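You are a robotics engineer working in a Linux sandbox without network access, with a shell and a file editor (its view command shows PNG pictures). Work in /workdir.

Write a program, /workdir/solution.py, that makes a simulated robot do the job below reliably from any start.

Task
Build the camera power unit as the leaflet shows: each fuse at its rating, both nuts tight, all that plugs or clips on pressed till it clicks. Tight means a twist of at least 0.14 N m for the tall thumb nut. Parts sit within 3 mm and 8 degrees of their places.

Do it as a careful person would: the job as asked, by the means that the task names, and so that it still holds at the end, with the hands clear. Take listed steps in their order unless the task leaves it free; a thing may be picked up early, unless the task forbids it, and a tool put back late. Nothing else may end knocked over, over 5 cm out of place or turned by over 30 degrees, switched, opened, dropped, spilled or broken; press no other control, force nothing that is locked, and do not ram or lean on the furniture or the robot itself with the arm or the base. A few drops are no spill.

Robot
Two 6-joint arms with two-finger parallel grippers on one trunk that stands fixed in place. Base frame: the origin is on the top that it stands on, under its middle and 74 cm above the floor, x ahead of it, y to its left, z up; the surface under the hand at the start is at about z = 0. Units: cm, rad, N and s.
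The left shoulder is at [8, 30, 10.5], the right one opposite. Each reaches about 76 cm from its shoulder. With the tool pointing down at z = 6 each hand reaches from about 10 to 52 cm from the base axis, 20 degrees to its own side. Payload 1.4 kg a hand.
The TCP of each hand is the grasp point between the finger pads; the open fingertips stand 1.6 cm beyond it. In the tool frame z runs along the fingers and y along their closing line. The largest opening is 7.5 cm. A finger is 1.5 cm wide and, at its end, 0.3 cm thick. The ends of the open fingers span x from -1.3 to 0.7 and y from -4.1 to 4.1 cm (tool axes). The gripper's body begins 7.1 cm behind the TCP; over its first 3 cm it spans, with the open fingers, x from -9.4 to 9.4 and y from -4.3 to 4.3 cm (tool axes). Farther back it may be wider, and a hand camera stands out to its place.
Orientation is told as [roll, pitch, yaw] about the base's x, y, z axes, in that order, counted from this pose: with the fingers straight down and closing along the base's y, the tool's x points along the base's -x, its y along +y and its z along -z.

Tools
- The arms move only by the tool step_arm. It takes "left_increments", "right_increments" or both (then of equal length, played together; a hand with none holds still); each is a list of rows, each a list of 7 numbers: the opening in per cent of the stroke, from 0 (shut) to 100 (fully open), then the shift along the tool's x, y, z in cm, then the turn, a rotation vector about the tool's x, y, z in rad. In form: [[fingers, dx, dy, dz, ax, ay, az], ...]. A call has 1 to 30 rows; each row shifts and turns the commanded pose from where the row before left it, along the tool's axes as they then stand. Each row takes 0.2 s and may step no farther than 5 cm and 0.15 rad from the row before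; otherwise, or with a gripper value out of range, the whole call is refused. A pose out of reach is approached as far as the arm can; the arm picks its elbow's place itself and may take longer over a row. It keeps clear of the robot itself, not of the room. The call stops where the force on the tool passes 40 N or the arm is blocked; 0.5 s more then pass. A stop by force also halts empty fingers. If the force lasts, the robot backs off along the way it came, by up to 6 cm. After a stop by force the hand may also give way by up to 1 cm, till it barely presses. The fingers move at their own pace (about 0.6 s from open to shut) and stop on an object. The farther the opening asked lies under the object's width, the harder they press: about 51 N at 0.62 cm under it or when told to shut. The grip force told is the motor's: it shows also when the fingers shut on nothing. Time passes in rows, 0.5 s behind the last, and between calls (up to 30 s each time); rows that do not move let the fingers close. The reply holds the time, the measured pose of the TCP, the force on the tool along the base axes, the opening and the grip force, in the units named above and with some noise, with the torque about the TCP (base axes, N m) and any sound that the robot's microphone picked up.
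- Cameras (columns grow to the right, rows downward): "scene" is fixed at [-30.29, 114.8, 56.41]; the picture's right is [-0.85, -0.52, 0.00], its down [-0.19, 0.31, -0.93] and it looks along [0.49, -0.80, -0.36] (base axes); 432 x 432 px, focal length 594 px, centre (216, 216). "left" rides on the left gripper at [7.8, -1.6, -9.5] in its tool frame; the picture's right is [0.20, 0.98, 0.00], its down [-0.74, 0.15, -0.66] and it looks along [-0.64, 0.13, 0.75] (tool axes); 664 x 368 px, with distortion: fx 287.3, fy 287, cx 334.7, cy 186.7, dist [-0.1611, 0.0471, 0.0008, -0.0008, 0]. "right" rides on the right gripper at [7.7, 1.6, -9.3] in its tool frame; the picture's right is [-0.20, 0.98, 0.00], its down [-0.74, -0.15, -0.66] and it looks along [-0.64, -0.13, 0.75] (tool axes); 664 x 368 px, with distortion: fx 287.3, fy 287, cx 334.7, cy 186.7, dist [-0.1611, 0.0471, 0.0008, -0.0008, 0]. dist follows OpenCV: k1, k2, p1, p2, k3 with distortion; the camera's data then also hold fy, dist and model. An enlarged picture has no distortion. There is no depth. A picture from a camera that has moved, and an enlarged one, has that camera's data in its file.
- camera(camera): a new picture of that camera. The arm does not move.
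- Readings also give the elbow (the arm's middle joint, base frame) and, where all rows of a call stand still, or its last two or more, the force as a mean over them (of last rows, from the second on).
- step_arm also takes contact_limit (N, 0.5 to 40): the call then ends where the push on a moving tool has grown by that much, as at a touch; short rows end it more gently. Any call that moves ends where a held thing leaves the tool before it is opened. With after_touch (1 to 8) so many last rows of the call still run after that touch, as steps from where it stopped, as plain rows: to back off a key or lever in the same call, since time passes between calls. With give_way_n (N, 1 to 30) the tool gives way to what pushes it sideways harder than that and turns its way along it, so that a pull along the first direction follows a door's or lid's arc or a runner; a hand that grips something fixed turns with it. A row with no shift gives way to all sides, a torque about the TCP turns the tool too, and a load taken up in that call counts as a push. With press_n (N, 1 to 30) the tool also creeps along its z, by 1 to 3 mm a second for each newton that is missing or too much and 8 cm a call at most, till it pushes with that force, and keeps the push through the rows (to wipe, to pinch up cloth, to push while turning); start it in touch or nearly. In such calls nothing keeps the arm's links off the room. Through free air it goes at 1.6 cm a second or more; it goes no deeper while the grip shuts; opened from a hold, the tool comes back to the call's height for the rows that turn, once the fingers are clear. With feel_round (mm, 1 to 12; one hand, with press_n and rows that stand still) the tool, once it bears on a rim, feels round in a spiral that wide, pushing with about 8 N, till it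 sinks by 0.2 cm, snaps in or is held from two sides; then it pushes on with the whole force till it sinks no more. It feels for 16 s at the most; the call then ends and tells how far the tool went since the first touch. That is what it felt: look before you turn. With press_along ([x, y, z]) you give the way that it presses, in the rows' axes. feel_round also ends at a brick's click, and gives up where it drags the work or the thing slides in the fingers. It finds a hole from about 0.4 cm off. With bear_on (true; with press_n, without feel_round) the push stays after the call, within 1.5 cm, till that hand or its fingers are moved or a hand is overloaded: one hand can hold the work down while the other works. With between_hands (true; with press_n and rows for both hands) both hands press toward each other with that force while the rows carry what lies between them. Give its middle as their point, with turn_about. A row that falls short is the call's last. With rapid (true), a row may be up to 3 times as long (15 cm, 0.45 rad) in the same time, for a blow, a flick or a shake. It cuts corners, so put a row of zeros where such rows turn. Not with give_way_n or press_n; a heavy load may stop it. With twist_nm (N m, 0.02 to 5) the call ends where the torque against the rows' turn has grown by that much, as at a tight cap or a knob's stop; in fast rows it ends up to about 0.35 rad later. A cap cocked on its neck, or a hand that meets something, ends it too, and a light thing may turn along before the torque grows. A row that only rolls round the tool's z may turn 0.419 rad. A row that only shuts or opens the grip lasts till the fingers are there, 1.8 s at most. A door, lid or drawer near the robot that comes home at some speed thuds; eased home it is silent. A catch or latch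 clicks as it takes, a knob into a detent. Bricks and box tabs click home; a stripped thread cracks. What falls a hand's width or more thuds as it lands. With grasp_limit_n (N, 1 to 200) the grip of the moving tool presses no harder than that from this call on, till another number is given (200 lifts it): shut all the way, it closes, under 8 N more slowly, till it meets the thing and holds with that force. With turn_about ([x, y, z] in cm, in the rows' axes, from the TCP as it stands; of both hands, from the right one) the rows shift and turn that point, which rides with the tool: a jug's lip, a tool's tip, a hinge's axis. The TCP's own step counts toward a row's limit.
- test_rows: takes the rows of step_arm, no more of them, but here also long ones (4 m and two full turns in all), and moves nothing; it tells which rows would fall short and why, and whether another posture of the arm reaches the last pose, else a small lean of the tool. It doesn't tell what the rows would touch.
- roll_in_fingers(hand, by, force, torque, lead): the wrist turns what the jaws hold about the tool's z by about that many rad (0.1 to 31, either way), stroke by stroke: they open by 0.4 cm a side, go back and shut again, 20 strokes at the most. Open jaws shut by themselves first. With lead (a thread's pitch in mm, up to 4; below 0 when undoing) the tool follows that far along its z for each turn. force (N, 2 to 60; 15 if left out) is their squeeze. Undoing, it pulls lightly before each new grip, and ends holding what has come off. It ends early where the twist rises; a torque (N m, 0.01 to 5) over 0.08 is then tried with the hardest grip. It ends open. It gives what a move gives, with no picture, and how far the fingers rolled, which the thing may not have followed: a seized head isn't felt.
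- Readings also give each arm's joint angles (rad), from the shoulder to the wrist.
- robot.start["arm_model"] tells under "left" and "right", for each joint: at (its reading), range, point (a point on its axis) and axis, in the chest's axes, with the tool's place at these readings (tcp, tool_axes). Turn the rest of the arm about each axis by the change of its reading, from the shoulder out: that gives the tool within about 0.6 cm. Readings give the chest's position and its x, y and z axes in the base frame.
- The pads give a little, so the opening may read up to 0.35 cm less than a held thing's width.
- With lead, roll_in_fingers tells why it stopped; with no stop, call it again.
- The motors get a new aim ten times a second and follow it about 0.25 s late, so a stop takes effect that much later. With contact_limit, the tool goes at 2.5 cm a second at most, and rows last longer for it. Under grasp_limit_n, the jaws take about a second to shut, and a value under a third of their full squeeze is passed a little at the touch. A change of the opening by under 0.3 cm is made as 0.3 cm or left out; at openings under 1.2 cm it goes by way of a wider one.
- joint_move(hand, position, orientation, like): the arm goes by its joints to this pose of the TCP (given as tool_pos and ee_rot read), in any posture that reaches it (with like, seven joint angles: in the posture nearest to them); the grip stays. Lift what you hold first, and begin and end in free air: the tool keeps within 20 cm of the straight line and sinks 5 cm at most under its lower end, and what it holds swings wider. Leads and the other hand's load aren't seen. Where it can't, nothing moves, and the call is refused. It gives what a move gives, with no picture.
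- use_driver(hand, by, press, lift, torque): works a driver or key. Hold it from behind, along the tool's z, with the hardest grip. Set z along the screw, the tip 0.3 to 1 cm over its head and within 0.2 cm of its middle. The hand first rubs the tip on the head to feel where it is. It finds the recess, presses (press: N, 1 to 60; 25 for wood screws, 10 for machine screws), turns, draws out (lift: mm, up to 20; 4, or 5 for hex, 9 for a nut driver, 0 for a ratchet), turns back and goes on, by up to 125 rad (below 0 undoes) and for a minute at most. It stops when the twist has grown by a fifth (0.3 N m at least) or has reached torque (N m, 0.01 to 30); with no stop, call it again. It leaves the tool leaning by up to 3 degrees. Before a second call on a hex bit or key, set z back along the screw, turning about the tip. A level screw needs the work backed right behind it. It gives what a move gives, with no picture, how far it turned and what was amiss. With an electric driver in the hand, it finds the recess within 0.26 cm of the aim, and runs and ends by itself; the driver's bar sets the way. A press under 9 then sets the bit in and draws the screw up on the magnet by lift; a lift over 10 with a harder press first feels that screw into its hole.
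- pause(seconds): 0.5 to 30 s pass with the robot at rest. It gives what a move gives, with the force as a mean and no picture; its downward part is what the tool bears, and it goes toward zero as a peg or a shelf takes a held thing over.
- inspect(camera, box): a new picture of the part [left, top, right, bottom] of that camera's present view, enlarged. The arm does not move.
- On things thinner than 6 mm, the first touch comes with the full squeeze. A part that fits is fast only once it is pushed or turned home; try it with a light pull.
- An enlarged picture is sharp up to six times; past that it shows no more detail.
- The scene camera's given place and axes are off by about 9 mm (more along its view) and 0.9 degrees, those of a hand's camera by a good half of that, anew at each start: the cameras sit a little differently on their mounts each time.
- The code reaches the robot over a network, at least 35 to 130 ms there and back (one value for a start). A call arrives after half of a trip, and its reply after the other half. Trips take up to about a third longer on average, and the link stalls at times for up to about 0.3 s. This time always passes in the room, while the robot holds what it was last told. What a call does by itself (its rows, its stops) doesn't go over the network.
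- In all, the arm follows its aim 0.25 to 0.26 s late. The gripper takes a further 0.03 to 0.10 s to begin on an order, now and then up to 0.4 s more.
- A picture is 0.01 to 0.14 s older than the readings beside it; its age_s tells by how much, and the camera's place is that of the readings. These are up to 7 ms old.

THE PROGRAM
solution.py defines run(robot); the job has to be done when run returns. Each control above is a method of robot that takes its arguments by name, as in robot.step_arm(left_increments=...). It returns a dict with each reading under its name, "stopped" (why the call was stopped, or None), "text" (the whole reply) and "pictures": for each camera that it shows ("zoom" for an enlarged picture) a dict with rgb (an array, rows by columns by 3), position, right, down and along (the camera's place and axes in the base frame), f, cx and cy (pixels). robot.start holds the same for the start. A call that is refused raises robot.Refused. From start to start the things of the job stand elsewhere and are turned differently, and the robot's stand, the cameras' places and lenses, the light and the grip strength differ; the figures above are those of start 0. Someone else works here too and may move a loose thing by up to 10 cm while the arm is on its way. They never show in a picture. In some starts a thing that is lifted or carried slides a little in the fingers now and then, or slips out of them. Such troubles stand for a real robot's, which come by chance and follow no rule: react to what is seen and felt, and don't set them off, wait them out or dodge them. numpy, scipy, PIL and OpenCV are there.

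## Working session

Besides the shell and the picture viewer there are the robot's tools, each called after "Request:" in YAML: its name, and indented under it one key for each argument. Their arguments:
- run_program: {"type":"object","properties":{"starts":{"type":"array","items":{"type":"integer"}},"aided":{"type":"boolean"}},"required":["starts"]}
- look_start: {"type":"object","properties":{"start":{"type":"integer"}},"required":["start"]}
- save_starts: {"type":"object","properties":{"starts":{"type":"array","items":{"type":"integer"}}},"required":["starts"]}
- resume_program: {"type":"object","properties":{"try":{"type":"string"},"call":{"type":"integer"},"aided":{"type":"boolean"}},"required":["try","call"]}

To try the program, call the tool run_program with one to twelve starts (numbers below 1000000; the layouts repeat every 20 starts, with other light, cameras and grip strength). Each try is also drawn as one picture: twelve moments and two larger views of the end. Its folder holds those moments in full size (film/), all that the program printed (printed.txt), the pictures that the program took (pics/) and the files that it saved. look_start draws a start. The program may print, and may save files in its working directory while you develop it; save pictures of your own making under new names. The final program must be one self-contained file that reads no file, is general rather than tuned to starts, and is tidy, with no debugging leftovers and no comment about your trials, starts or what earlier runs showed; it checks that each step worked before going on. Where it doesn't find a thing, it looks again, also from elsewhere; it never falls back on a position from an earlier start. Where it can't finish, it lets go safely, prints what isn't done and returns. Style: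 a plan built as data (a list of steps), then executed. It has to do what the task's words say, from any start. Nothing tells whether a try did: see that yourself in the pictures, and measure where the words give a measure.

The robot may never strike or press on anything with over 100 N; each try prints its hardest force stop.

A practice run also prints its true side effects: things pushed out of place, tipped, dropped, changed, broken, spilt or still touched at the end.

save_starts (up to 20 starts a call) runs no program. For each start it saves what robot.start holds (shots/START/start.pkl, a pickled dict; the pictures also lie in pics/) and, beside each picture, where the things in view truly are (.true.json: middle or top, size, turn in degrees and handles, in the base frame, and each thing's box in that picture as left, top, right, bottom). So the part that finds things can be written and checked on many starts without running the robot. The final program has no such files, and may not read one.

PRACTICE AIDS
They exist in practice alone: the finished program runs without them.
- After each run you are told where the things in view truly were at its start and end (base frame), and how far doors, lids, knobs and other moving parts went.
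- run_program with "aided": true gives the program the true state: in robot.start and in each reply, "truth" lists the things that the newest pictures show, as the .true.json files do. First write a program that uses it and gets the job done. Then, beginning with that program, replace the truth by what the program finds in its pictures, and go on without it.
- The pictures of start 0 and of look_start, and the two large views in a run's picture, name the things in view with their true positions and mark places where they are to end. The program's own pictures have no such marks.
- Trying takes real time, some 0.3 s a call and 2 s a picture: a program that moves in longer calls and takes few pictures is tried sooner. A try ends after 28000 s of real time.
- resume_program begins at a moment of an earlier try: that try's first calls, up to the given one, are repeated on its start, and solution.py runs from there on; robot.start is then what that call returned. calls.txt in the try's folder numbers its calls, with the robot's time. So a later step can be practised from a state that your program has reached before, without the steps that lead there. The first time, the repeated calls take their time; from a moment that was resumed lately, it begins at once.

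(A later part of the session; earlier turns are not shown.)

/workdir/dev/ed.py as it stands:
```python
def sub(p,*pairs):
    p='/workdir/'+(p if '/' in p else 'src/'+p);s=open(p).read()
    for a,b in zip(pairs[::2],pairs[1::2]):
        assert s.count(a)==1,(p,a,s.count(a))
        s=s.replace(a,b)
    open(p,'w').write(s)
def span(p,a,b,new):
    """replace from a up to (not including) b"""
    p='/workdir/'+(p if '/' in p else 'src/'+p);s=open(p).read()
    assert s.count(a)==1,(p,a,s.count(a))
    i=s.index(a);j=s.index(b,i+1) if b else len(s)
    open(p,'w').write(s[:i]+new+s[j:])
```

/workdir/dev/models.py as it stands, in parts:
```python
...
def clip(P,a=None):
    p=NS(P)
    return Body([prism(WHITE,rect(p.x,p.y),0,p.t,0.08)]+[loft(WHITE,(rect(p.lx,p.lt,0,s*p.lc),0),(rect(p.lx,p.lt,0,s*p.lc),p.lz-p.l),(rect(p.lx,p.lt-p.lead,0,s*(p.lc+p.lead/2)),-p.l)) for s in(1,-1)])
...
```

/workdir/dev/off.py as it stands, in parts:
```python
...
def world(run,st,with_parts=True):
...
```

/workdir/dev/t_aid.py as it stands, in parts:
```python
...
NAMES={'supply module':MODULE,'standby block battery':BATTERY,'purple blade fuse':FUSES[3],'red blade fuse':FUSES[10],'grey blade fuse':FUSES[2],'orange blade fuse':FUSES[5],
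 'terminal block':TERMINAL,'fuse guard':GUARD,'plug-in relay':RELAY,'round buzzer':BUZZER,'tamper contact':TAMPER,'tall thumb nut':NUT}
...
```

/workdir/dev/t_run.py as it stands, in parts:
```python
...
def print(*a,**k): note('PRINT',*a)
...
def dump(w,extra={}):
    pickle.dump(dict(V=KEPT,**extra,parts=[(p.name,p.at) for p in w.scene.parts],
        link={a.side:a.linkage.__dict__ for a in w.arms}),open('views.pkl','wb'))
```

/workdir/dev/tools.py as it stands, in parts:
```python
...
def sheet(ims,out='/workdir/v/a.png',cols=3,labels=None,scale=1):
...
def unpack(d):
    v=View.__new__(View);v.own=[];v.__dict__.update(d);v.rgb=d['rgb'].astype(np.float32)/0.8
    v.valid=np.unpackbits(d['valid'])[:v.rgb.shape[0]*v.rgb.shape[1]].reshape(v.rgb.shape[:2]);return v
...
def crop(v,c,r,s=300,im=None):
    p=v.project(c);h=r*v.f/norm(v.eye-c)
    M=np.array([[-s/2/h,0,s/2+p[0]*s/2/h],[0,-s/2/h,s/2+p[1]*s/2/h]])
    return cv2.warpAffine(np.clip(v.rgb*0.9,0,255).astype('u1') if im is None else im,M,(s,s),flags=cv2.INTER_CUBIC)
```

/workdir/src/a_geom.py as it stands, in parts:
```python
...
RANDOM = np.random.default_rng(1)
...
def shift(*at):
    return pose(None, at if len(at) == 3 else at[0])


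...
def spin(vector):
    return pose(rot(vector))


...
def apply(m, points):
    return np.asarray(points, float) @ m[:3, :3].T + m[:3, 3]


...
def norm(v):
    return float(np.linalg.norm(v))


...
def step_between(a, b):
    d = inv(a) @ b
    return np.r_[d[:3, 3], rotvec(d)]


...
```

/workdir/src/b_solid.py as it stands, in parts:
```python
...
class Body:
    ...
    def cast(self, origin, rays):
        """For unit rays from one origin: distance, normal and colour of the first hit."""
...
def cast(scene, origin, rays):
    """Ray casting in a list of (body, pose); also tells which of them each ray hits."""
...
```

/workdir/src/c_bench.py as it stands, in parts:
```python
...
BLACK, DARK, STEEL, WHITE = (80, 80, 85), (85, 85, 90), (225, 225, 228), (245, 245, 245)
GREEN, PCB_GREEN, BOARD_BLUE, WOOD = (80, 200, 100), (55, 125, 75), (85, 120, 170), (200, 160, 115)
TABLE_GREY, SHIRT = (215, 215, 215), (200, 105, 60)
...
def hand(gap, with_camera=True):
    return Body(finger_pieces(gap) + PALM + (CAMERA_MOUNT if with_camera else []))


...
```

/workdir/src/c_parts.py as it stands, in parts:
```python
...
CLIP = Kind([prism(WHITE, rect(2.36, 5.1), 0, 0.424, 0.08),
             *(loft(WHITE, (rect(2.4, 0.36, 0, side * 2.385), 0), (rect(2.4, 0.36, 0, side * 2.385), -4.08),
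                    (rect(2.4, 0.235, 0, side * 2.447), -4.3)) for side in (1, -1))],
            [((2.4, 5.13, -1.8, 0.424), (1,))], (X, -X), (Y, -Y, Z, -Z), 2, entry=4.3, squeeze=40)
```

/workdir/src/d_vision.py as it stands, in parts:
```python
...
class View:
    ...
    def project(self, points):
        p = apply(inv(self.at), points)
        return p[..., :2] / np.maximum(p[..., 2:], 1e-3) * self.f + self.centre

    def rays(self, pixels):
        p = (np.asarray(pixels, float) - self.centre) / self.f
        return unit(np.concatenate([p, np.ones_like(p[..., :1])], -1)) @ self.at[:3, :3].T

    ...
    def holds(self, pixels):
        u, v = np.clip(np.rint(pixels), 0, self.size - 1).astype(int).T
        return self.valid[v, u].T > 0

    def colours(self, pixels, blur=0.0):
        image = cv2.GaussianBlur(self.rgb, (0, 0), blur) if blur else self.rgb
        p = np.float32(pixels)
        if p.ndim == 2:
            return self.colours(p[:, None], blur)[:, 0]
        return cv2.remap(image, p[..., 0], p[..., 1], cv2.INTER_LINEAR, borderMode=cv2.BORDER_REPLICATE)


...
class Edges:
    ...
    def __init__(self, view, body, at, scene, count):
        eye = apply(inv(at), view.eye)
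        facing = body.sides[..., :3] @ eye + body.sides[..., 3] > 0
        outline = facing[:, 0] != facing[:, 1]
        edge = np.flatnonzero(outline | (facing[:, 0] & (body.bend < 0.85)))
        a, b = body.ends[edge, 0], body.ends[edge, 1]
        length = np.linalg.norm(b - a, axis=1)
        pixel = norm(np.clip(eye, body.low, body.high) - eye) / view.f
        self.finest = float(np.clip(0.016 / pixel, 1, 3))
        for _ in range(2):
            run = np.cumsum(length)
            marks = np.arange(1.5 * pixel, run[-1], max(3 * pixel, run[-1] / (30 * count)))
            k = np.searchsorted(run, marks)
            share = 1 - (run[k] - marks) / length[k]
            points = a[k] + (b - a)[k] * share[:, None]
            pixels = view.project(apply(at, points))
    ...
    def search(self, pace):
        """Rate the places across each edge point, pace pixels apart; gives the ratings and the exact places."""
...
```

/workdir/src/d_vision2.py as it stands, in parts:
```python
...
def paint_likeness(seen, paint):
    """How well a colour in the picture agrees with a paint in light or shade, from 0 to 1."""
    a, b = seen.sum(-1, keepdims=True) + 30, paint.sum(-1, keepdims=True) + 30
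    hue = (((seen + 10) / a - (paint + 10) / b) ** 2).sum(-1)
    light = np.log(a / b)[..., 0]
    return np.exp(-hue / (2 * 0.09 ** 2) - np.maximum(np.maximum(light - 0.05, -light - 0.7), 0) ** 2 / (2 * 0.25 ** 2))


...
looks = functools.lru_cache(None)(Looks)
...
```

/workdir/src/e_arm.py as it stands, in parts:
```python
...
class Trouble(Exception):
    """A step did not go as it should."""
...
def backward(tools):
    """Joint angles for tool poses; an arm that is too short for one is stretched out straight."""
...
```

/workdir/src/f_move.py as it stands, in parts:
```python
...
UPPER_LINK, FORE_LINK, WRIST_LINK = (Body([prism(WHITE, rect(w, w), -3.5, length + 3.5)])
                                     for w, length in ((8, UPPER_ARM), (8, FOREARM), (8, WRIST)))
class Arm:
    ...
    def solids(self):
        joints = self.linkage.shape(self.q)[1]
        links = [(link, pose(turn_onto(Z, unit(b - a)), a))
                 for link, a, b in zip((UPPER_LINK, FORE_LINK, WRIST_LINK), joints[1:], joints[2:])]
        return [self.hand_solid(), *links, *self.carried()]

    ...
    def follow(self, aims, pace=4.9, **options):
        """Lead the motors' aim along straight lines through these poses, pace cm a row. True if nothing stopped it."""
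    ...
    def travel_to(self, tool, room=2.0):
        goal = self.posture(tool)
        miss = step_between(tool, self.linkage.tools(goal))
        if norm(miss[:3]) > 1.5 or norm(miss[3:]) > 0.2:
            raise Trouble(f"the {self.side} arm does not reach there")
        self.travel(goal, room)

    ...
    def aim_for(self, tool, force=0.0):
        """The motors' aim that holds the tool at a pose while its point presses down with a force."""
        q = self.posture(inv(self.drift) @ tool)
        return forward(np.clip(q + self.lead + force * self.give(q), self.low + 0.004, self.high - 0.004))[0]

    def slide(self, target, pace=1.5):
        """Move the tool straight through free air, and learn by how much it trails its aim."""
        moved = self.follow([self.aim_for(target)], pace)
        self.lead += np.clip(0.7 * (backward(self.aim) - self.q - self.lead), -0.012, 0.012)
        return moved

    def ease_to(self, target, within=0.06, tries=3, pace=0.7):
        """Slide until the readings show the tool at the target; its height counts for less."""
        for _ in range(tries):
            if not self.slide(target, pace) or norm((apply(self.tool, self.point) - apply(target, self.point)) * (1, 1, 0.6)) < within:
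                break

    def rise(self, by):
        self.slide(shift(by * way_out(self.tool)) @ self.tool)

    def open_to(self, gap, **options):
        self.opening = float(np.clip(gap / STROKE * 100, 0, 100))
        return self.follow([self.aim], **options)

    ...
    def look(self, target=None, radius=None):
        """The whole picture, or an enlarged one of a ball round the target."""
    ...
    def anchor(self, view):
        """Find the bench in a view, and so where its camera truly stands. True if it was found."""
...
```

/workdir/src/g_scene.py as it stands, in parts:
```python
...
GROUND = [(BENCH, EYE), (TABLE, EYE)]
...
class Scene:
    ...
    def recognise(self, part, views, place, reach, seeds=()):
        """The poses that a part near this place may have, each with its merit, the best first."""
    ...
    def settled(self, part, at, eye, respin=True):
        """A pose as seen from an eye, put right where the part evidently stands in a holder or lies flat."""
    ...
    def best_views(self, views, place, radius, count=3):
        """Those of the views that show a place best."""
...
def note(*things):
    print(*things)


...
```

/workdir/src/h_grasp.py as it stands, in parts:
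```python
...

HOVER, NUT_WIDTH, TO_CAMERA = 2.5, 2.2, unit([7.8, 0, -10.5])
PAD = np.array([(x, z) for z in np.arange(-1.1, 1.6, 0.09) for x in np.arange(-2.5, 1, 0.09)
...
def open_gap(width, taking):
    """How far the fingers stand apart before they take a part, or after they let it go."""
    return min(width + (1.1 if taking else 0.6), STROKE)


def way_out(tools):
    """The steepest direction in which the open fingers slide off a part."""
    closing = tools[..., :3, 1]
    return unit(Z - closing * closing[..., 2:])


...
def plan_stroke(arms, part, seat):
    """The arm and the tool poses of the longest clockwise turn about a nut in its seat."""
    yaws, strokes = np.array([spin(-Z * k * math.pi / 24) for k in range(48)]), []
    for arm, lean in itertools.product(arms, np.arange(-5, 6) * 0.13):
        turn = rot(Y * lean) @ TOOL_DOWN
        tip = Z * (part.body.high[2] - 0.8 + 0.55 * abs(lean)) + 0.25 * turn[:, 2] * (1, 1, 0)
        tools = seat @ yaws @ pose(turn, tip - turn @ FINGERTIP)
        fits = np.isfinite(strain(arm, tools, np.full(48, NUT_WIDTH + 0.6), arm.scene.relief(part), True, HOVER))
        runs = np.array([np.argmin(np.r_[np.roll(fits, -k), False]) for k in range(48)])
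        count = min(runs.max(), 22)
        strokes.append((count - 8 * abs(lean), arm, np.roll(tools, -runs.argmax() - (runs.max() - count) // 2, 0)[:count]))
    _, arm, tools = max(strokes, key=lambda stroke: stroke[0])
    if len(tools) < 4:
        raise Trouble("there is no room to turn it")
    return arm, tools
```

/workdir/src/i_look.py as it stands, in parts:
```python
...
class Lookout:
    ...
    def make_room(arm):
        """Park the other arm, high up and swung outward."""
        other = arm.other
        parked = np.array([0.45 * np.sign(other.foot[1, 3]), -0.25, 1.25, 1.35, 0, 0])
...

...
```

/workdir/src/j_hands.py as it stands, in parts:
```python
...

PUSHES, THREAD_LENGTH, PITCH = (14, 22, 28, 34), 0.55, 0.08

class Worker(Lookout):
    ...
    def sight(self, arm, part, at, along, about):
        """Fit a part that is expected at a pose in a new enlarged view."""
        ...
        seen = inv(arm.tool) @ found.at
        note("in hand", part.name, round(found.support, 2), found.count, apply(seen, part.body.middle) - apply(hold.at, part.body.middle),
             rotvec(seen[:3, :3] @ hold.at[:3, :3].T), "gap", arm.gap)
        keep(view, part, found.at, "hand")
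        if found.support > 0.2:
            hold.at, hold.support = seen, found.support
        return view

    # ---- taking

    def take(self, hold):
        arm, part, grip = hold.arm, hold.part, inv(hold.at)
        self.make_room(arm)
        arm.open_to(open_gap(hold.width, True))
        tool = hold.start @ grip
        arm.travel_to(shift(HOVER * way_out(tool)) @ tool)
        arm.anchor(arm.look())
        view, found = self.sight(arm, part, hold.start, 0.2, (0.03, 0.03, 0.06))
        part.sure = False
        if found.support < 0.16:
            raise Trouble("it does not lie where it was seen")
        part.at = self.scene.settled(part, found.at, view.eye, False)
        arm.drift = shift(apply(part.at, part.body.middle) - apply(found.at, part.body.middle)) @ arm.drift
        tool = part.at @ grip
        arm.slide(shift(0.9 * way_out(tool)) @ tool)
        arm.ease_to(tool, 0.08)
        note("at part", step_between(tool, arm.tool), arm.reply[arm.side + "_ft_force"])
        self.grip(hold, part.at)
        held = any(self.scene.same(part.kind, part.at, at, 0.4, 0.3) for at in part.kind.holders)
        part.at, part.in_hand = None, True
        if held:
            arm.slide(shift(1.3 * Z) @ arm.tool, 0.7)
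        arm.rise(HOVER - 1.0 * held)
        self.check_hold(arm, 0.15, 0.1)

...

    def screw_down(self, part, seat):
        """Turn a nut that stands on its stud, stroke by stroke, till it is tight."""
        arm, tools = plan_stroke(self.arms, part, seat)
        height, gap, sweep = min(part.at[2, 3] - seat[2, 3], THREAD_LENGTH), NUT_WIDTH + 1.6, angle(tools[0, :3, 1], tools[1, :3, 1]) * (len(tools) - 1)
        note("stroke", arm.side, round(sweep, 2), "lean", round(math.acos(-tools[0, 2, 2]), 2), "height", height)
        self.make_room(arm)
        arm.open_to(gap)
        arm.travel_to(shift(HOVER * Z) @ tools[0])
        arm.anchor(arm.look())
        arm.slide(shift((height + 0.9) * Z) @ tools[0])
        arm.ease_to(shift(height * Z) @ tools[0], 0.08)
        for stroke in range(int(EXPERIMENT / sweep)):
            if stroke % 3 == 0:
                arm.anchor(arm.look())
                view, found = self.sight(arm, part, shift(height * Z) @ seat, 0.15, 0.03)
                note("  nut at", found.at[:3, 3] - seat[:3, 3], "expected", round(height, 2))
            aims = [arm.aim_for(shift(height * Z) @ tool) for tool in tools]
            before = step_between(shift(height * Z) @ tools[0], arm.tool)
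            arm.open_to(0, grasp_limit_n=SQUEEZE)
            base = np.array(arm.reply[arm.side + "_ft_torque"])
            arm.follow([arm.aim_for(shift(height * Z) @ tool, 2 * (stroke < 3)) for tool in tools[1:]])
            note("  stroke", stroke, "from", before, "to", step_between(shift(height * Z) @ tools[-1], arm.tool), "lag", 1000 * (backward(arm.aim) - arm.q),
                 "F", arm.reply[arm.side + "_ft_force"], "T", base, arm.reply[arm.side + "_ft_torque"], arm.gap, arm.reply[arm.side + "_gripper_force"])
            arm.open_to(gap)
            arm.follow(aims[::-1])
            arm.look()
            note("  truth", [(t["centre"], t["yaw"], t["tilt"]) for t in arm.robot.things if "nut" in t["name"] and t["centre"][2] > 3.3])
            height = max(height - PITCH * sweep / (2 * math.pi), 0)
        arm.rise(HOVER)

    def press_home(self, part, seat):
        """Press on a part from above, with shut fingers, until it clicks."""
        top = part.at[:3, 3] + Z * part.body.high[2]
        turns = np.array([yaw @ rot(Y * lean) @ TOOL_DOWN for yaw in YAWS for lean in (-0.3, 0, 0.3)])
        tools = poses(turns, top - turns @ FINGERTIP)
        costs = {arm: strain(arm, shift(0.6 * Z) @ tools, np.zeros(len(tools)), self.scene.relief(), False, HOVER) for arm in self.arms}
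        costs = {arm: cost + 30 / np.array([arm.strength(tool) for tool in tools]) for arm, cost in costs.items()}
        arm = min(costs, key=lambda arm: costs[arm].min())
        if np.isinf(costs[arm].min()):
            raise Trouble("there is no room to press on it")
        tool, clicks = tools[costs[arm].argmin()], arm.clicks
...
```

```bash
cd /workdir; python3 - <<'EOF'
import re
for st in (11,16):
    L=open(f'runs/020_start{st}/log.txt').read().split('\n');out=[]
    for a,b in zip(L,L[1:]):
        if ' stroke ' in a and 'lag' in a:
            t=eval(b[b.index('truth')+6:]);lag=[float(x) for x in re.search(r'lag \[(.*?)\]',a)[1].split()];T=re.findall(r'\[([^\[\]]*)\]',a[a.index(' T '):])[1].split(', ')[2]
            out.append(f"{[(c[2],y) for c,y,_ in t[-2:] if c[2]<4.4]} {lag[5]:.0f} {T}")
        elif 'stroke left' in a or 'stroke right' in a: out.append('\n'+a[12:50])
    print(st,' | '.join(out).replace('.0)',')'))
EOF
sed -n '/===== supply/,$p' runs/020_start8/log.txt | grep -v "in hand" | cut -c1-150 | head -20
```

```text
11 
troke right 2.75 lean 0.0 height 0.530 | [(4.2, 71)] 5 0.07 | [(4.2, -86)] 11 0.08 | [(4.1, 118)] 8 0.12 | [(4.1, -39)] 10 0.09 | [(4.1, 164)] 7 0.06 | [(4.0, 7)] 16 0.04 | [(4.0, -149)] 12 0.09 | [(4.0, 55)] 13 0.1 | [(3.9, -100)] 15 0.08 | [(3.9, 105)] 8 0.08 | [(3.8, -50)] 8 0.1 | [(3.8, 155)] 14 0.1 | [(3.8, -2)] 11 0.11 | [(3.7, -143)] 26 0.14 | [(3.7, -144)] 20 0.15 | [(3.7, -145)] 25 0.17 | [(3.7, -145)] 26 0.2 | [(3.7, -146)] 26 0.17 | [(3.7, -147)] 28 0.18 | [(3.7, -147)] 25 0.02 | 
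troke left 2.75 lean 0.0 height 0.55 | [(4.2, 39), (3.7, -147)] 8 0.09 | [(4.2, -119), (3.7, -147)] 4 0.09 | [(4.1, 84), (3.7, -147)] 10 0.13 | [(4.1, -74), (3.7, -147)] 6 0.09 | [(4.1, 128), (3.7, -147)] 2 0.12 | [(4.0, -29), (3.7, -147)] 10 0.1 | [(4.0, 173), (3.7, -147)] -0 0.11 | [(3.9, 16), (3.7, -147)] 6 0.11 | [(3.9, -141), (3.7, -147)] 9 0.08 | [(3.9, 61), (3.7, -147)] 5 0.12 | [(3.8, -96), (3.7, -147)] 5 0.11 | [(3.8, 106), (3.7, -147)] 5 0.12 | [(3.8, -51), (3.7, -147)] 4 0.12 | [(3.7, -174), (3.7, -147)] 12 0.21 | [(3.7, -174), (3.7, -147)] 0 0.0 | [(3.7, -174), (3.7, -147)] 0 0.0 | [(3.7, -174), (3.7, -147)] 0 0.0 | [(3.7, -175), (3.7, -147)] -0 0.01 | [(3.7, -175), (3.7, -147)] 14 0.13 | [(3.7, -176), (3.7, -147)] 18 0.25
16 
troke left 2.75 lean 0.13 height 0.519 | [(4.2, 53)] 5 0.06 | [(4.2, -103)] 7 0.1 | [(4.1, 100)] 6 0.1 | [(4.1, -56)] 3 0.08 | [(4.1, 148)] 7 0.11 | [(4.0, -8)] 2 0.1 | [(4.0, -165)] 1 0.11 | [(4.0, 39)] -1 0.02 | [(3.9, -117)] 3 0.06 | [(3.9, 87)] -0 0.13 | [(3.8, -70)] 2 0.07 | [(3.8, 133)] -2 0.09 | [(3.8, -25)] 5 0.07 | [(3.7, -156)] 10 0.18 | [(3.7, -157)] -0 -0.01 | [(3.7, -158)] 20 0.13 | [(3.7, -159)] 12 0.22 | [(3.7, -160)] 21 0.21 | [(3.7, -161)] 14 0.19 | [(3.7, -162)] 14 0.16 | 
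troke right 2.62 lean 0.39 height 0.55 | [(4.2, 63), (3.7, -162)] 10 0.12 | [(4.2, -88), (3.7, -162)] 9 0.1 | [(4.1, 124), (3.7, -162)] 10 0.12 | [(4.1, -25), (3.7, -162)] 10 0.06 | [(4.1, -175), (3.7, -162)] 10 0.09 | [(4.0, 38), (3.7, -162)] 9 0.1 | [(4.0, -112), (3.7, -162)] 13 0.1 | [(4.0, 98), (3.7, -162)] 9 0.11 | [(3.9, -50), (3.7, -162)] 7 0.08 | [(3.9, 159), (3.7, -162)] 8 0.13 | [(3.9, 11), (3.7, -162)] 5 0.07 | [(3.8, -139), (3.7, -162)] 11 0.09 | [(3.8, 72), (3.7, -162)] 16 0.07 | [(3.8, -76), (3.7, -162)] 12 0.05 | [(3.7, -153), (3.7, -162)] 21 0.24 | [(3.7, -155), (3.7, -162)] 17 0.23 | [(3.7, -156), (3.7, -161)] 19 0.07 | [(3.7, -156), (3.7, -161)] 25 0.17 | [(3.7, -157), (3.7, -161)] 18 0.23 | [(3.7, -157), (3.7, -161)] -0 -0.05 | [(3.7, -157), (3.7, -161)] 14 0.24
[ 86 114] ===== supply module call 54
[ 102 125] anchor left 0.66 191 [ 0.01 -0.03 -0.04 0. -0. 0. ]
[ 102 126] examine supply module [(1.47), (0.91), (0.89)] [(1.62), (1.13), (0.99), (0.81)] 0.49 1.24
[ 102 129] plan supply module ((4.39), ['left', 'left'])
[ 109 163] anchor left 0.55 332 [-0.03 -0.07 -0.02 0. -0. 0. ]
[ 109 169] sight supply module 0.54 650 [ 0.04 -0.02 -0.03] [-0. -0.01 0.01]
[ 111 226] at part [ 0.02 -0.04 -0.06 0. -0. 0. ] [7.1, 0.9, 2.1]
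[ 112 273] gripped 5.04 5.09 54.7
[ 115 340] said left stopped in row 5 (left hand): the held thing left the tool; the commanded pose is now the measured one
[ 115 340] PRINT supply module: the left arm was stopped on its way: stopped in row 5 (left hand): the held thing left the tool; the commanded pose is
[ 118 343] anchor left 0.45 1343 [-0.04 -0.04 -0.02 0. -0. 0. ]
[ 118 345] examine supply module [(1.81), (1.13), (1.1)] [(1.9), (1.14), (1.13), (0.94)] 0.77 1.35
[ 118 347] plan supply module ((3.8), ['left', 'left'])
[ 124 352] anchor left 0.47 579 [-0.03 -0.02 -0.05 0. -0. 0. ]
[ 124 353] sight supply module 0.53 666 [ 0.05 -0.02 -0.01] [-0. -0. 0.]
[ 127 356] at part [ 0.01 -0.04 0. 0. -0. -0. ] [1.0, -1.3, 1.1]
[ 128 358] gripped 5.07 5.09 55.3
[ 134 368] anchor left 0.52 423 [-0.01 0.08 0.1 -0. 0. -0. ]
[ 138 375] sight supply module 0.55 750 [-0.1 0.03 0.02] [-0.01 0. -0. ]
[ 138 375] left at [-0.03 -0.05 0.05 -0. -0. -0. ] seated False
```

```bash
cd /workdir/dev
python3 - <<'EOF'
from ed import *
sub('d_vision.py','pixel = norm(np.clip(eye, body.low, body.high) - eye) / view.f','pixel = max(norm(np.clip(eye, body.low, body.high) - eye), 3) / view.f')
span('f_move.py','    def slide(','    def ease_to(','''    def slide(self, *targets, pace=1.5):
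        """Move the tool straight through free air, and learn by how much it trails its aim."""
        moved = self.follow([self.aim_for(target) for target in targets], pace)
        self.lead += np.clip(0.7 * (backward(self.aim) - self.q - self.lead), -0.012, 0.012)
        return moved

''')
sub('f_move.py','self.slide(target, pace)','self.slide(target, pace=pace)')
sub('j_hands.py','arm.slide(shift(1.3 * Z) @ arm.tool, 0.7)','arm.slide(shift(1.3 * Z) @ arm.tool, pace=0.7)',
 'PUSHES, THREAD_LENGTH, PITCH = (14, 22, 28, 34), 0.55, 0.08','PUSHES, THREAD_LENGTH, PITCH, TIGHT = (14, 22, 28, 34), 0.55, 0.088, 0.26')
span('j_hands.py','    def screw_down(','    def press_home(','''    def screw_down(self, part, seat):
        """Turn a nut that stands on its stud, stroke by stroke, till it is tight."""
        arm, tools = plan_stroke(self.arms, part, seat)
        height, gap, squeeze = np.clip(part.at[2, 3] - seat[2, 3], 0, THREAD_LENGTH), NUT_WIDTH + 1.6, 30
        note("stroke", arm.side, len(tools), "lean", round(math.acos(-tools[0, 2, 2]), 2), "height", height)
        self.hover(arm, shift(height * Z) @ tools[0], gap)
        arm.slide(shift((height + 0.9) * Z) @ tools[0])
        part.sure = False
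        for stroke in range(int(100 / STROKE_STEP / len(tools))):
            if stroke % 4 == 0:
                height += 0.5 * (self.nut_height(arm, part, seat, height) - height)
            way = shift(height * Z) @ tools
            arm.ease_to(way[0], 0.2, 2)
            arm.open_to(0, grasp_limit_n=squeeze)
            if abs(arm.gap - NUT_WIDTH) > 0.4:
                raise Trouble("the grip missed it")
            turned = arm.follow([arm.aim_for(tool, 1.0) for tool in way[1:-2]], twist_nm=0.15)
            step, twist = np.einsum("kij,ij->k", way[:-2, :3, :3], arm.tool[:3, :3]).argmax(), 0
            note("  stroke", stroke, turned, step, step_between(way[step], arm.tool)[:3], arm.reply[arm.side + "_ft_torque"][2], round(height, 2))
            if (not turned or arm.reply[arm.side + "_ft_torque"][2] > 0.7 * TIGHT) and arm.gap > NUT_WIDTH - 0.4:
                step += 2
                arm.follow([arm.aim_for(way[step])] * 4, 0.3)
                twist = arm.reply[arm.side + "_ft_torque"][2]
                note("  twist", twist, step_between(way[step], arm.tool), 1000 * (backward(arm.aim) - arm.q - arm.lead))
                squeeze = min(squeeze + 6 * (height < 0.1), 50)
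            arm.open_to(gap)
            if twist > TIGHT:
                height = self.nut_height(arm, part, seat, height)
                arm.rise(HOVER)
                if height > 0.3:
                    raise Trouble("it binds before it is down")
                return
            arm.slide(*way[step::-1], pace=4)
            height = max(height - PITCH * step * STROKE_STEP / (2 * math.pi), 0)
        raise Trouble("it does not get tight")

    def nut_height(self, arm, part, seat, expected):
        arm.anchor(arm.look())
        found = self.sight(arm, part, shift(expected * Z) @ seat, 0.15, 0.03)[1]
        if found.support < 0.16 or norm((found.at - seat)[:2, 3]) > 0.5:
            raise Trouble("it is not on its stud")
        part.at = shift(np.clip(found.at[2, 3] - seat[2, 3], 0, THREAD_LENGTH) * Z) @ seat
        return part.at[2, 3] - seat[2, 3]

''')
sub('h_grasp.py','HOVER, NUT_WIDTH, TO_CAMERA = 2.5, 2.2,','HOVER, NUT_WIDTH, STROKE_STEP, TO_CAMERA = 2.5, 2.2, math.pi / 24,','spin(-Z * k * math.pi / 24) for k in range(48)]), []','spin(-Z * k * STROKE_STEP) for k in range(48)]), []',
 'min(runs.max(), 22)','min(runs.max(), 26)','len(tools) < 4','len(tools) < 6')
sub('j_hands.py','''        self.make_room(arm)
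        arm.open_to(open_gap(hold.width, True))
        tool = hold.start @ grip
        arm.travel_to(shift(HOVER * way_out(tool)) @ tool)
        arm.anchor(arm.look())
''','''        self.hover(arm, hold.start @ grip, open_gap(hold.width, True))
''','''        self.make_room(arm)
        arm.open_to(0)
        arm.travel_to(shift(HOVER * Z) @ tool)
        arm.anchor(arm.look())
''','''        self.hover(arm, tool, 0)
''','''    # ---- taking
''','''    # ---- taking

    def hover(self, arm, tool, gap):
        """Bring an empty hand over a pose, and see where it truly is."""
        self.make_room(arm)
        arm.open_to(gap)
        arm.travel_to(shift(HOVER * way_out(tool)) @ tool)
        arm.anchor(arm.look())
''')
EOF
cat > stock.py <<'EOF'
"""True poses of the parts in the survey views of earlier runs (truth place + recognise) -> stock/S.pkl"""
from off import *
import os
exec(open('t_aid.py').read().split('class Spy')[0])
def kind_of(t): return NAMES.get(t['name'],CLIP if 'clip' in t['name'] else None)
import sol
sol.note=lambda *a:None
def views_of(w,D):
    out=[]
    for d in D['survey']:
        v=unpack(d);v.arm=w.arms[v.side=='right'];v.oddities=None
        v.own=[(hand(round(max(v.gap,0),1),False),v.hand)]+list(zip([hand(7.5),UPPER_LINK,FORE_LINK,WRIST_LINK],v.others))
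        out.append(v)
    return out
if __name__=='__main__':
  os.makedirs('stock',exist_ok=True)
  for run,st in [(17,s) for s in range(8)]+[(18,s) for s in range(8,16)]+[(19,16)]:
    w,V,D=world(run,st,False);sc=w.scene;sc.views=views_of(w,D);res=[]
    for p in sc.parts:
        P=[np.array(t['centre'])+D['off'] for t in D['truth'][::-1] if kind_of(t) is p.kind]
        P=[q for q in P if q[2]<8 and not any(o.at is not None and norm(o.middle-q)<0.9 for o in sc.parts)]
        if not P: print(st,p.name,'no truth');res.append((p.name,None,None,0));continue
        views=sc.best_views(sc.views,P[0],p.body.radius,3)
        if not views: print(st,p.name,'no view',P[0]);res.append((p.name,P[0],None,0));continue
        m,at=sc.recognise(p,views,P[0],0.4)[0];p.at=sc.settled(p,at,views[0].eye);res.append((p.name,P[0],p.at,m))
        if m<0.9 or len(views)<2: print(st,p.name,round(m,2),len(views),P[0])
    pickle.dump(res,open(f'stock/{st}.pkl','wb'));print(st,'done',len(sc.views),flush=True)
EOF
OMP_NUM_THREADS=1 nohup python3 stock.py > stock.log 2>&1 &
sleep 45; cat stock.log
```

```text
0 terminal block 0.89 3 [-12.2   8.5   1.2]
0 3 A fuse 0.85 3 [-0.5 23.   1.9]
0 10 A fuse 0.15 3 [-4.2 42.   0.3]
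0 battery clip no truth
0 done 16
1 relay 0.84 3 [ -1.5 -22.1   2. ]
1 terminal block 0.9 3 [-4.6 41.8  0.6]
1 thumb nut 0.86 3 [10.9 13.9  1.8]
1 10 A fuse 0.59 3 [ 1.7 28.1  1.2]
1 battery clip 0.82 3 [ 15.8 -36.2   1.8]
1 done 16
2 terminal block 0.82 3 [-14.3   5.6   0.6]
2 tamper contact 0.87 3 [  6.4 -24.7   1.5]
2 3 A fuse 0.35 3 [-4.2 22.9  1.2]
2 10 A fuse 0.82 3 [-0.5 32.   1.9]
2 done 16
3 supply module 0.83 3 [16.9 28.7  2.2]
3 10 A fuse 0.24 3 [ 0.9 38.8  0.3]
3 battery clip 0.74 3 [ 12.4 -27.6   2.1]
3 2 A fuse 0.79 3 [-0.5 18.5  1.9]
3 done 16
4 terminal block 0.77 3 [ 9.6 18.   1.5]
4 terminal block 0.83 3 [-16.5   8.3   0.6]
4 tamper contact 0.81 3 [  5.2 -41.8   0.6]
4 3 A fuse 0.71 3 [-0.5 23.   1.9]
4 10 A fuse 0.55 3 [ 0.4 34.4  1.2]
4 done 16
```

```bash
cd /workdir/dev; sleep 100; tail -n +28 stock.log | tr '\n' ';' ; cat > t3.py <<'EOF'
from stock import *
ims=[];L=[]
for run,st,P in ((17,0,(-4.2,42,.3)),(17,2,(-4.2,22.9,1.2)),(17,3,(.9,38.8,.3)),(17,1,(1.7,28.1,1.2)),(17,4,(.4,34.4,1.2)),(17,3,(12.4,-27.6,2.1))):
    w,V,D=world(run,st,False);sc=w.scene;sc.views=views_of(w,D);P=np.array(P)
    for v in sc.best_views(sc.views,P,1.3,3): ims.append(crop(v,P,4,200));L.append(f'{st} d{norm(v.eye-P):.0f}')
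sheet(ims,cols=6,labels=L)
EOF
rm -f ../v/*.png; python3 t3.py
```

```text
5 10 A fuse 0.58 3 [-3.4 31.   1.2];5 battery clip 0.59 3 [ 16.3 -34.9   1.7];5 done 16;6 relay 0.64 3 [ 12.5 -15.    2. ];6 terminal block 0.77 3 [-6.5 18.5  2.2];6 supply module 0.84 3 [17.1 30.2  2.1];6 3 A fuse 0.88 3 [-8.9 24.9  1.2];6 10 A fuse 0.56 3 [-1.1 35.7  1.2];6 done 16;7 10 A fuse 0.17 3 [ 1.8 32.8  1.2];7 done 16;8 3 A fuse 0.56 3 [-0.5 23.   1.9];8 10 A fuse 0.68 3 [-0.5 32.   1.9];8 done 16;9 terminal block 0.83 3 [-17.5   6.5   0.6];9 3 A fuse 0.82 3 [ 2.  24.5  1.2];9 10 A fuse 0.16 3 [-0.5 32.   1.9];9 2 A fuse 0.79 3 [-0.5 18.5  1.9];9 done 16;10 terminal block 0.9 3 [-17.2   7.7   0.6];10 3 A fuse 0.75 3 [-0.5 23.   1.9];10 10 A fuse 0.4 3 [-3.1 32.6  1.2];10 battery clip 0.83 3 [ 13.2 -35.9   1.8];10 2 A fuse 0.77 3 [-0.5 18.5  1.9];10 done 16;11 relay 0.86 3 [ -4.6 -19.2   2. ];11 10 A fuse 0.39 3 [-1.7 36.7  0.9];11 done 16;12 supply module 0.67 3 [17.1 29.2  2.2];12 3 A fuse 0.8 2 [-6.3 23.1  2.1];12 10 A fuse 0.55 3 [-3.5 33.8  1.2];12 done 16;13 relay 0.89 3 [ -1.  -18.5   3. ];13 supply module 0.86 3 [13.9 30.8  2.3];13 tamper contact 0.85 3 [ -3.9 -34.1   1.5];13 battery clip 0.74 3 [ 10.9 -34.6   2.1];13 done 16;14 relay 0.87 3 [11.2 -2.6  2. ];14 10 A fuse 0.85 3 [-0.5 32.   1.9];14 battery clip 0.66 3 [ 15.  -35.7   1.7];14 done 16;15 10 A fuse 0.62 3 [-0.5 32.   1.9];15 done 16;16 10 A fuse 0.61 3 [-0.5 32.   1.9];16 done 16;
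```

View /workdir/v/a.png

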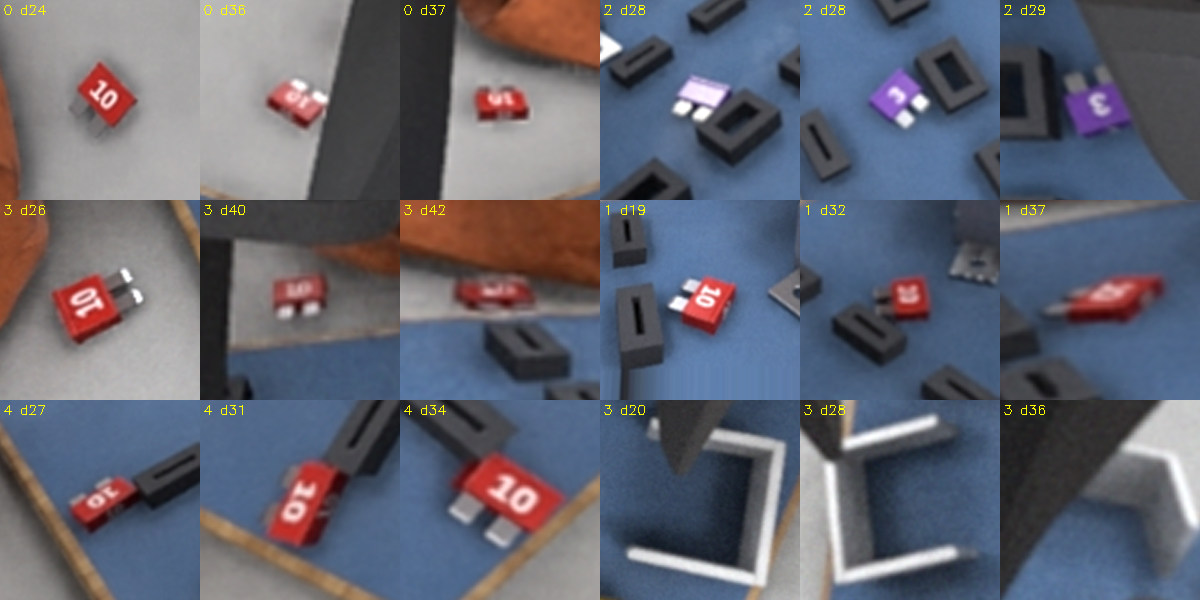

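```bash
cd /workdir/dev; cat > t3.py <<'EOF'
from stock import *
import collections
RUNS=[(17,s) for s in range(8)]+[(18,s) for s in range(8,16)]+[(19,16)]
S=collections.defaultdict(list)
for run,st in RUNS:
    w,V,D=world(run,st,False);sc=w.scene;sc.views=views_of(w,D);res=pickle.load(open(f'stock/{st}.pkl','rb'))
    for p,r in zip(sc.parts,res): p.at=r[2]
    G=collections.defaultdict(list)
    for p in sc.parts:
        if p.at is None: continue
        for v in sc.best_views(sc.views,p.middle,p.body.radius,3):
            o=v.project(apply(p.at,p.body.corners));g=np.stack(np.meshgrid(*np.linspace(o.min(0),o.max(0),40).T),-1);px=g.reshape(-1,2)
            _,n,c,wh=cast([(p.body,p.at)]+GROUND+sc.solids(p)+v.own,v.eye,v.rays(px));seen=v.colours(px)
            for paint in looks(p.body).paints:
                m=((wh==0)&(np.abs(c-paint).sum(1)<1)&v.holds(px)).reshape(40,40)
                m=cv2.erode(np.uint8(m),np.ones((5,5)),borderValue=0).ravel()>0
                if m.sum()>12: G[p.name,tuple(paint.astype(int))].append(np.c_[seen[m],n[m,2]])
    for v in sc.views[::2]:
        px=RANDOM.uniform(0,v.size-1,(600,2));_,n,c,wh=cast(GROUND+sc.solids()+sc.scenery+v.own,v.eye,v.rays(px));seen=v.colours(px)
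        for nm,paint in (('board',BOARD_BLUE),('table',TABLE_GREY),('pcb',PCB_GREEN),('steel',STEEL),('holder',BLACK),('wood',WOOD)):
            m=(wh<2)&(np.abs(c-paint).sum(1)<1)&v.holds(px);G[nm,paint].append(np.c_[seen[m],n[m,2]])
    for k,x in G.items(): S[k].append(np.vstack(x))
np.set_printoptions(precision=2)
for k,x in S.items():
    if len(x)<4: continue
    paint=np.array(k[1],float);A=np.vstack(x);up=A[A[:,3]>0.7,:3];med=np.array([np.median(a[:,:3]/a[:,:3].sum(1,keepdims=True).clip(1),0) for a in x])
    l=A[:,:3].sum(1)/paint.sum()
    print(k[0],paint.astype(int),'top',np.median(up,0).round() if len(up) else None,'sd',med.std(0),'light',np.percentile(l,(5,25,50,75,95)),'like',paint_likeness(A[:,:3],paint).mean().round(2))
EOF
python3 t3.py
```

```text
fuse guard [240 200  47] top [248. 208.  50.] sd [0.01 0.01 0.02] light [0.59 0.95 1.03 1.12 1.36] like 0.82
battery [80 80 85] top [69. 70. 74.] sd [0. 0. 0.] light [0.33 0.65 0.82 1.05 1.58] like 0.85
relay [66 66 70] top [61. 60. 64.] sd [0.01 0.   0.01] light [0.26 0.47 0.76 0.99 1.34] like 0.84
relay [ 75 132 232] top [ 79. 129. 220.] sd [0.01 0.   0.01] light [0.38 0.61 0.93 1.03 1.48] like 0.8
terminal block [ 80 200 100] top [ 86. 187. 106.] sd [0.01 0.01 0.  ] light [0.42 0.8  0.96 1.06 1.24] like 0.81
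thumb nut [170 130  40] top [158. 120.  42.] sd [0.02 0.   0.01] light [0.38 0.5  0.7  1.08 2.  ] like 0.66
supply module [200 200 205] top [172. 172. 178.] sd [0.02 0.   0.02] light [0.32 0.41 0.56 0.87 1.09] like 0.79
supply module [250 235  90] top [235. 217.  82.] sd [0.01 0.   0.01] light [0.61 0.79 0.93 1.04 1.13] like 0.96
tamper contact [66 66 70] top [71. 71. 74.] sd [0. 0. 0.] light [0.41 0.79 1.   1.24 1.72] like 0.83
tamper contact [212  65  60] top [214.  83.  80.] sd [0.03 0.01 0.02] light [0.42 0.93 1.07 1.24 1.44] like 0.61
buzzer [66 66 70] top [64. 64. 67.] sd [0.01 0.   0.01] light [0.33 0.57 0.83 1.12 1.65] like 0.82
3 A fuse [142  80 215] top [149.  95. 214.] sd [0.   0.02 0.02] light [0.44 0.84 1.01 1.1  1.65] like 0.74
10 A fuse [212  65  60] top [218.  90.  90.] sd [0.05 0.02 0.02] light [0.5  0.8  1.01 1.37 2.05] like 0.47
10 A fuse [225 225 228] top [122. 111. 128.] sd [0.07 0.04 0.04] light [0.21 0.41 0.51 0.72 1.1 ] like 0.66
5 A fuse [225 225 228] top [163. 159. 162.] sd [0. 0. 0.] light [0.48 0.6  0.71 0.88 1.18] like 0.96
5 A fuse [240 145  80] top [255. 161.  77.] sd [0.01 0.   0.02] light [0.39 0.79 1.   1.12 1.53] like 0.72
2 A fuse [150 154 162] top [175. 178. 187.] sd [0. 0. 0.] light [0.46 0.93 1.12 1.25 1.62] like 0.82
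2 A fuse [225 225 228] top [209. 210. 217.] sd [0. 0. 0.] light [0.52 0.61 0.94 1.16 1.41] like 0.92
board [ 85 120 170] top [ 90. 117. 154.] sd [0. 0. 0.] light [0.59 0.85 0.96 1.05 1.17] like 0.89
table [215 215 215] top [211. 211. 210.] sd [0. 0. 0.] light [0.62 0.89 0.98 1.03 1.1 ] like 0.98
pcb [ 55 125  75] top [ 59. 107.  78.] sd [0.01 0.01 0.  ] light [0.54 0.79 0.95 1.13 1.74] like 0.68
steel [225 225 228] top [211. 211. 213.] sd [0. 0. 0.] light [0.36 0.62 0.83 1.01 1.15] like 0.94
holder [80 80 85] top [76. 78. 83.] sd [0. 0. 0.] light [0.23 0.46 0.73 1.   1.21] like 0.81
wood [200 160 115] top [167. 142. 120.] sd [0.01 0.   0.01] light [0.49 0.72 0.87 0.99 1.16] like 0.81
battery [245 245 245] top None sd [0. 0. 0.] light [0.3  0.4  0.46 0.54 0.65] like 0.86
3 A fuse [225 225 228] top [145. 143. 153.] sd [0.01 0.   0.02] light [0.28 0.57 0.65 0.84 1.31] like 0.9
battery clip [245 245 245] top [232. 232. 231.] sd [0.   0.   0.01] light [0.29 0.41 0.53 0.66 0.87] like 0.86
buzzer [200 200 205] top [152. 151. 152.] sd [0. 0. 0.] light [0.46 0.6  0.73 0.99 1.3 ] like 0.95
```

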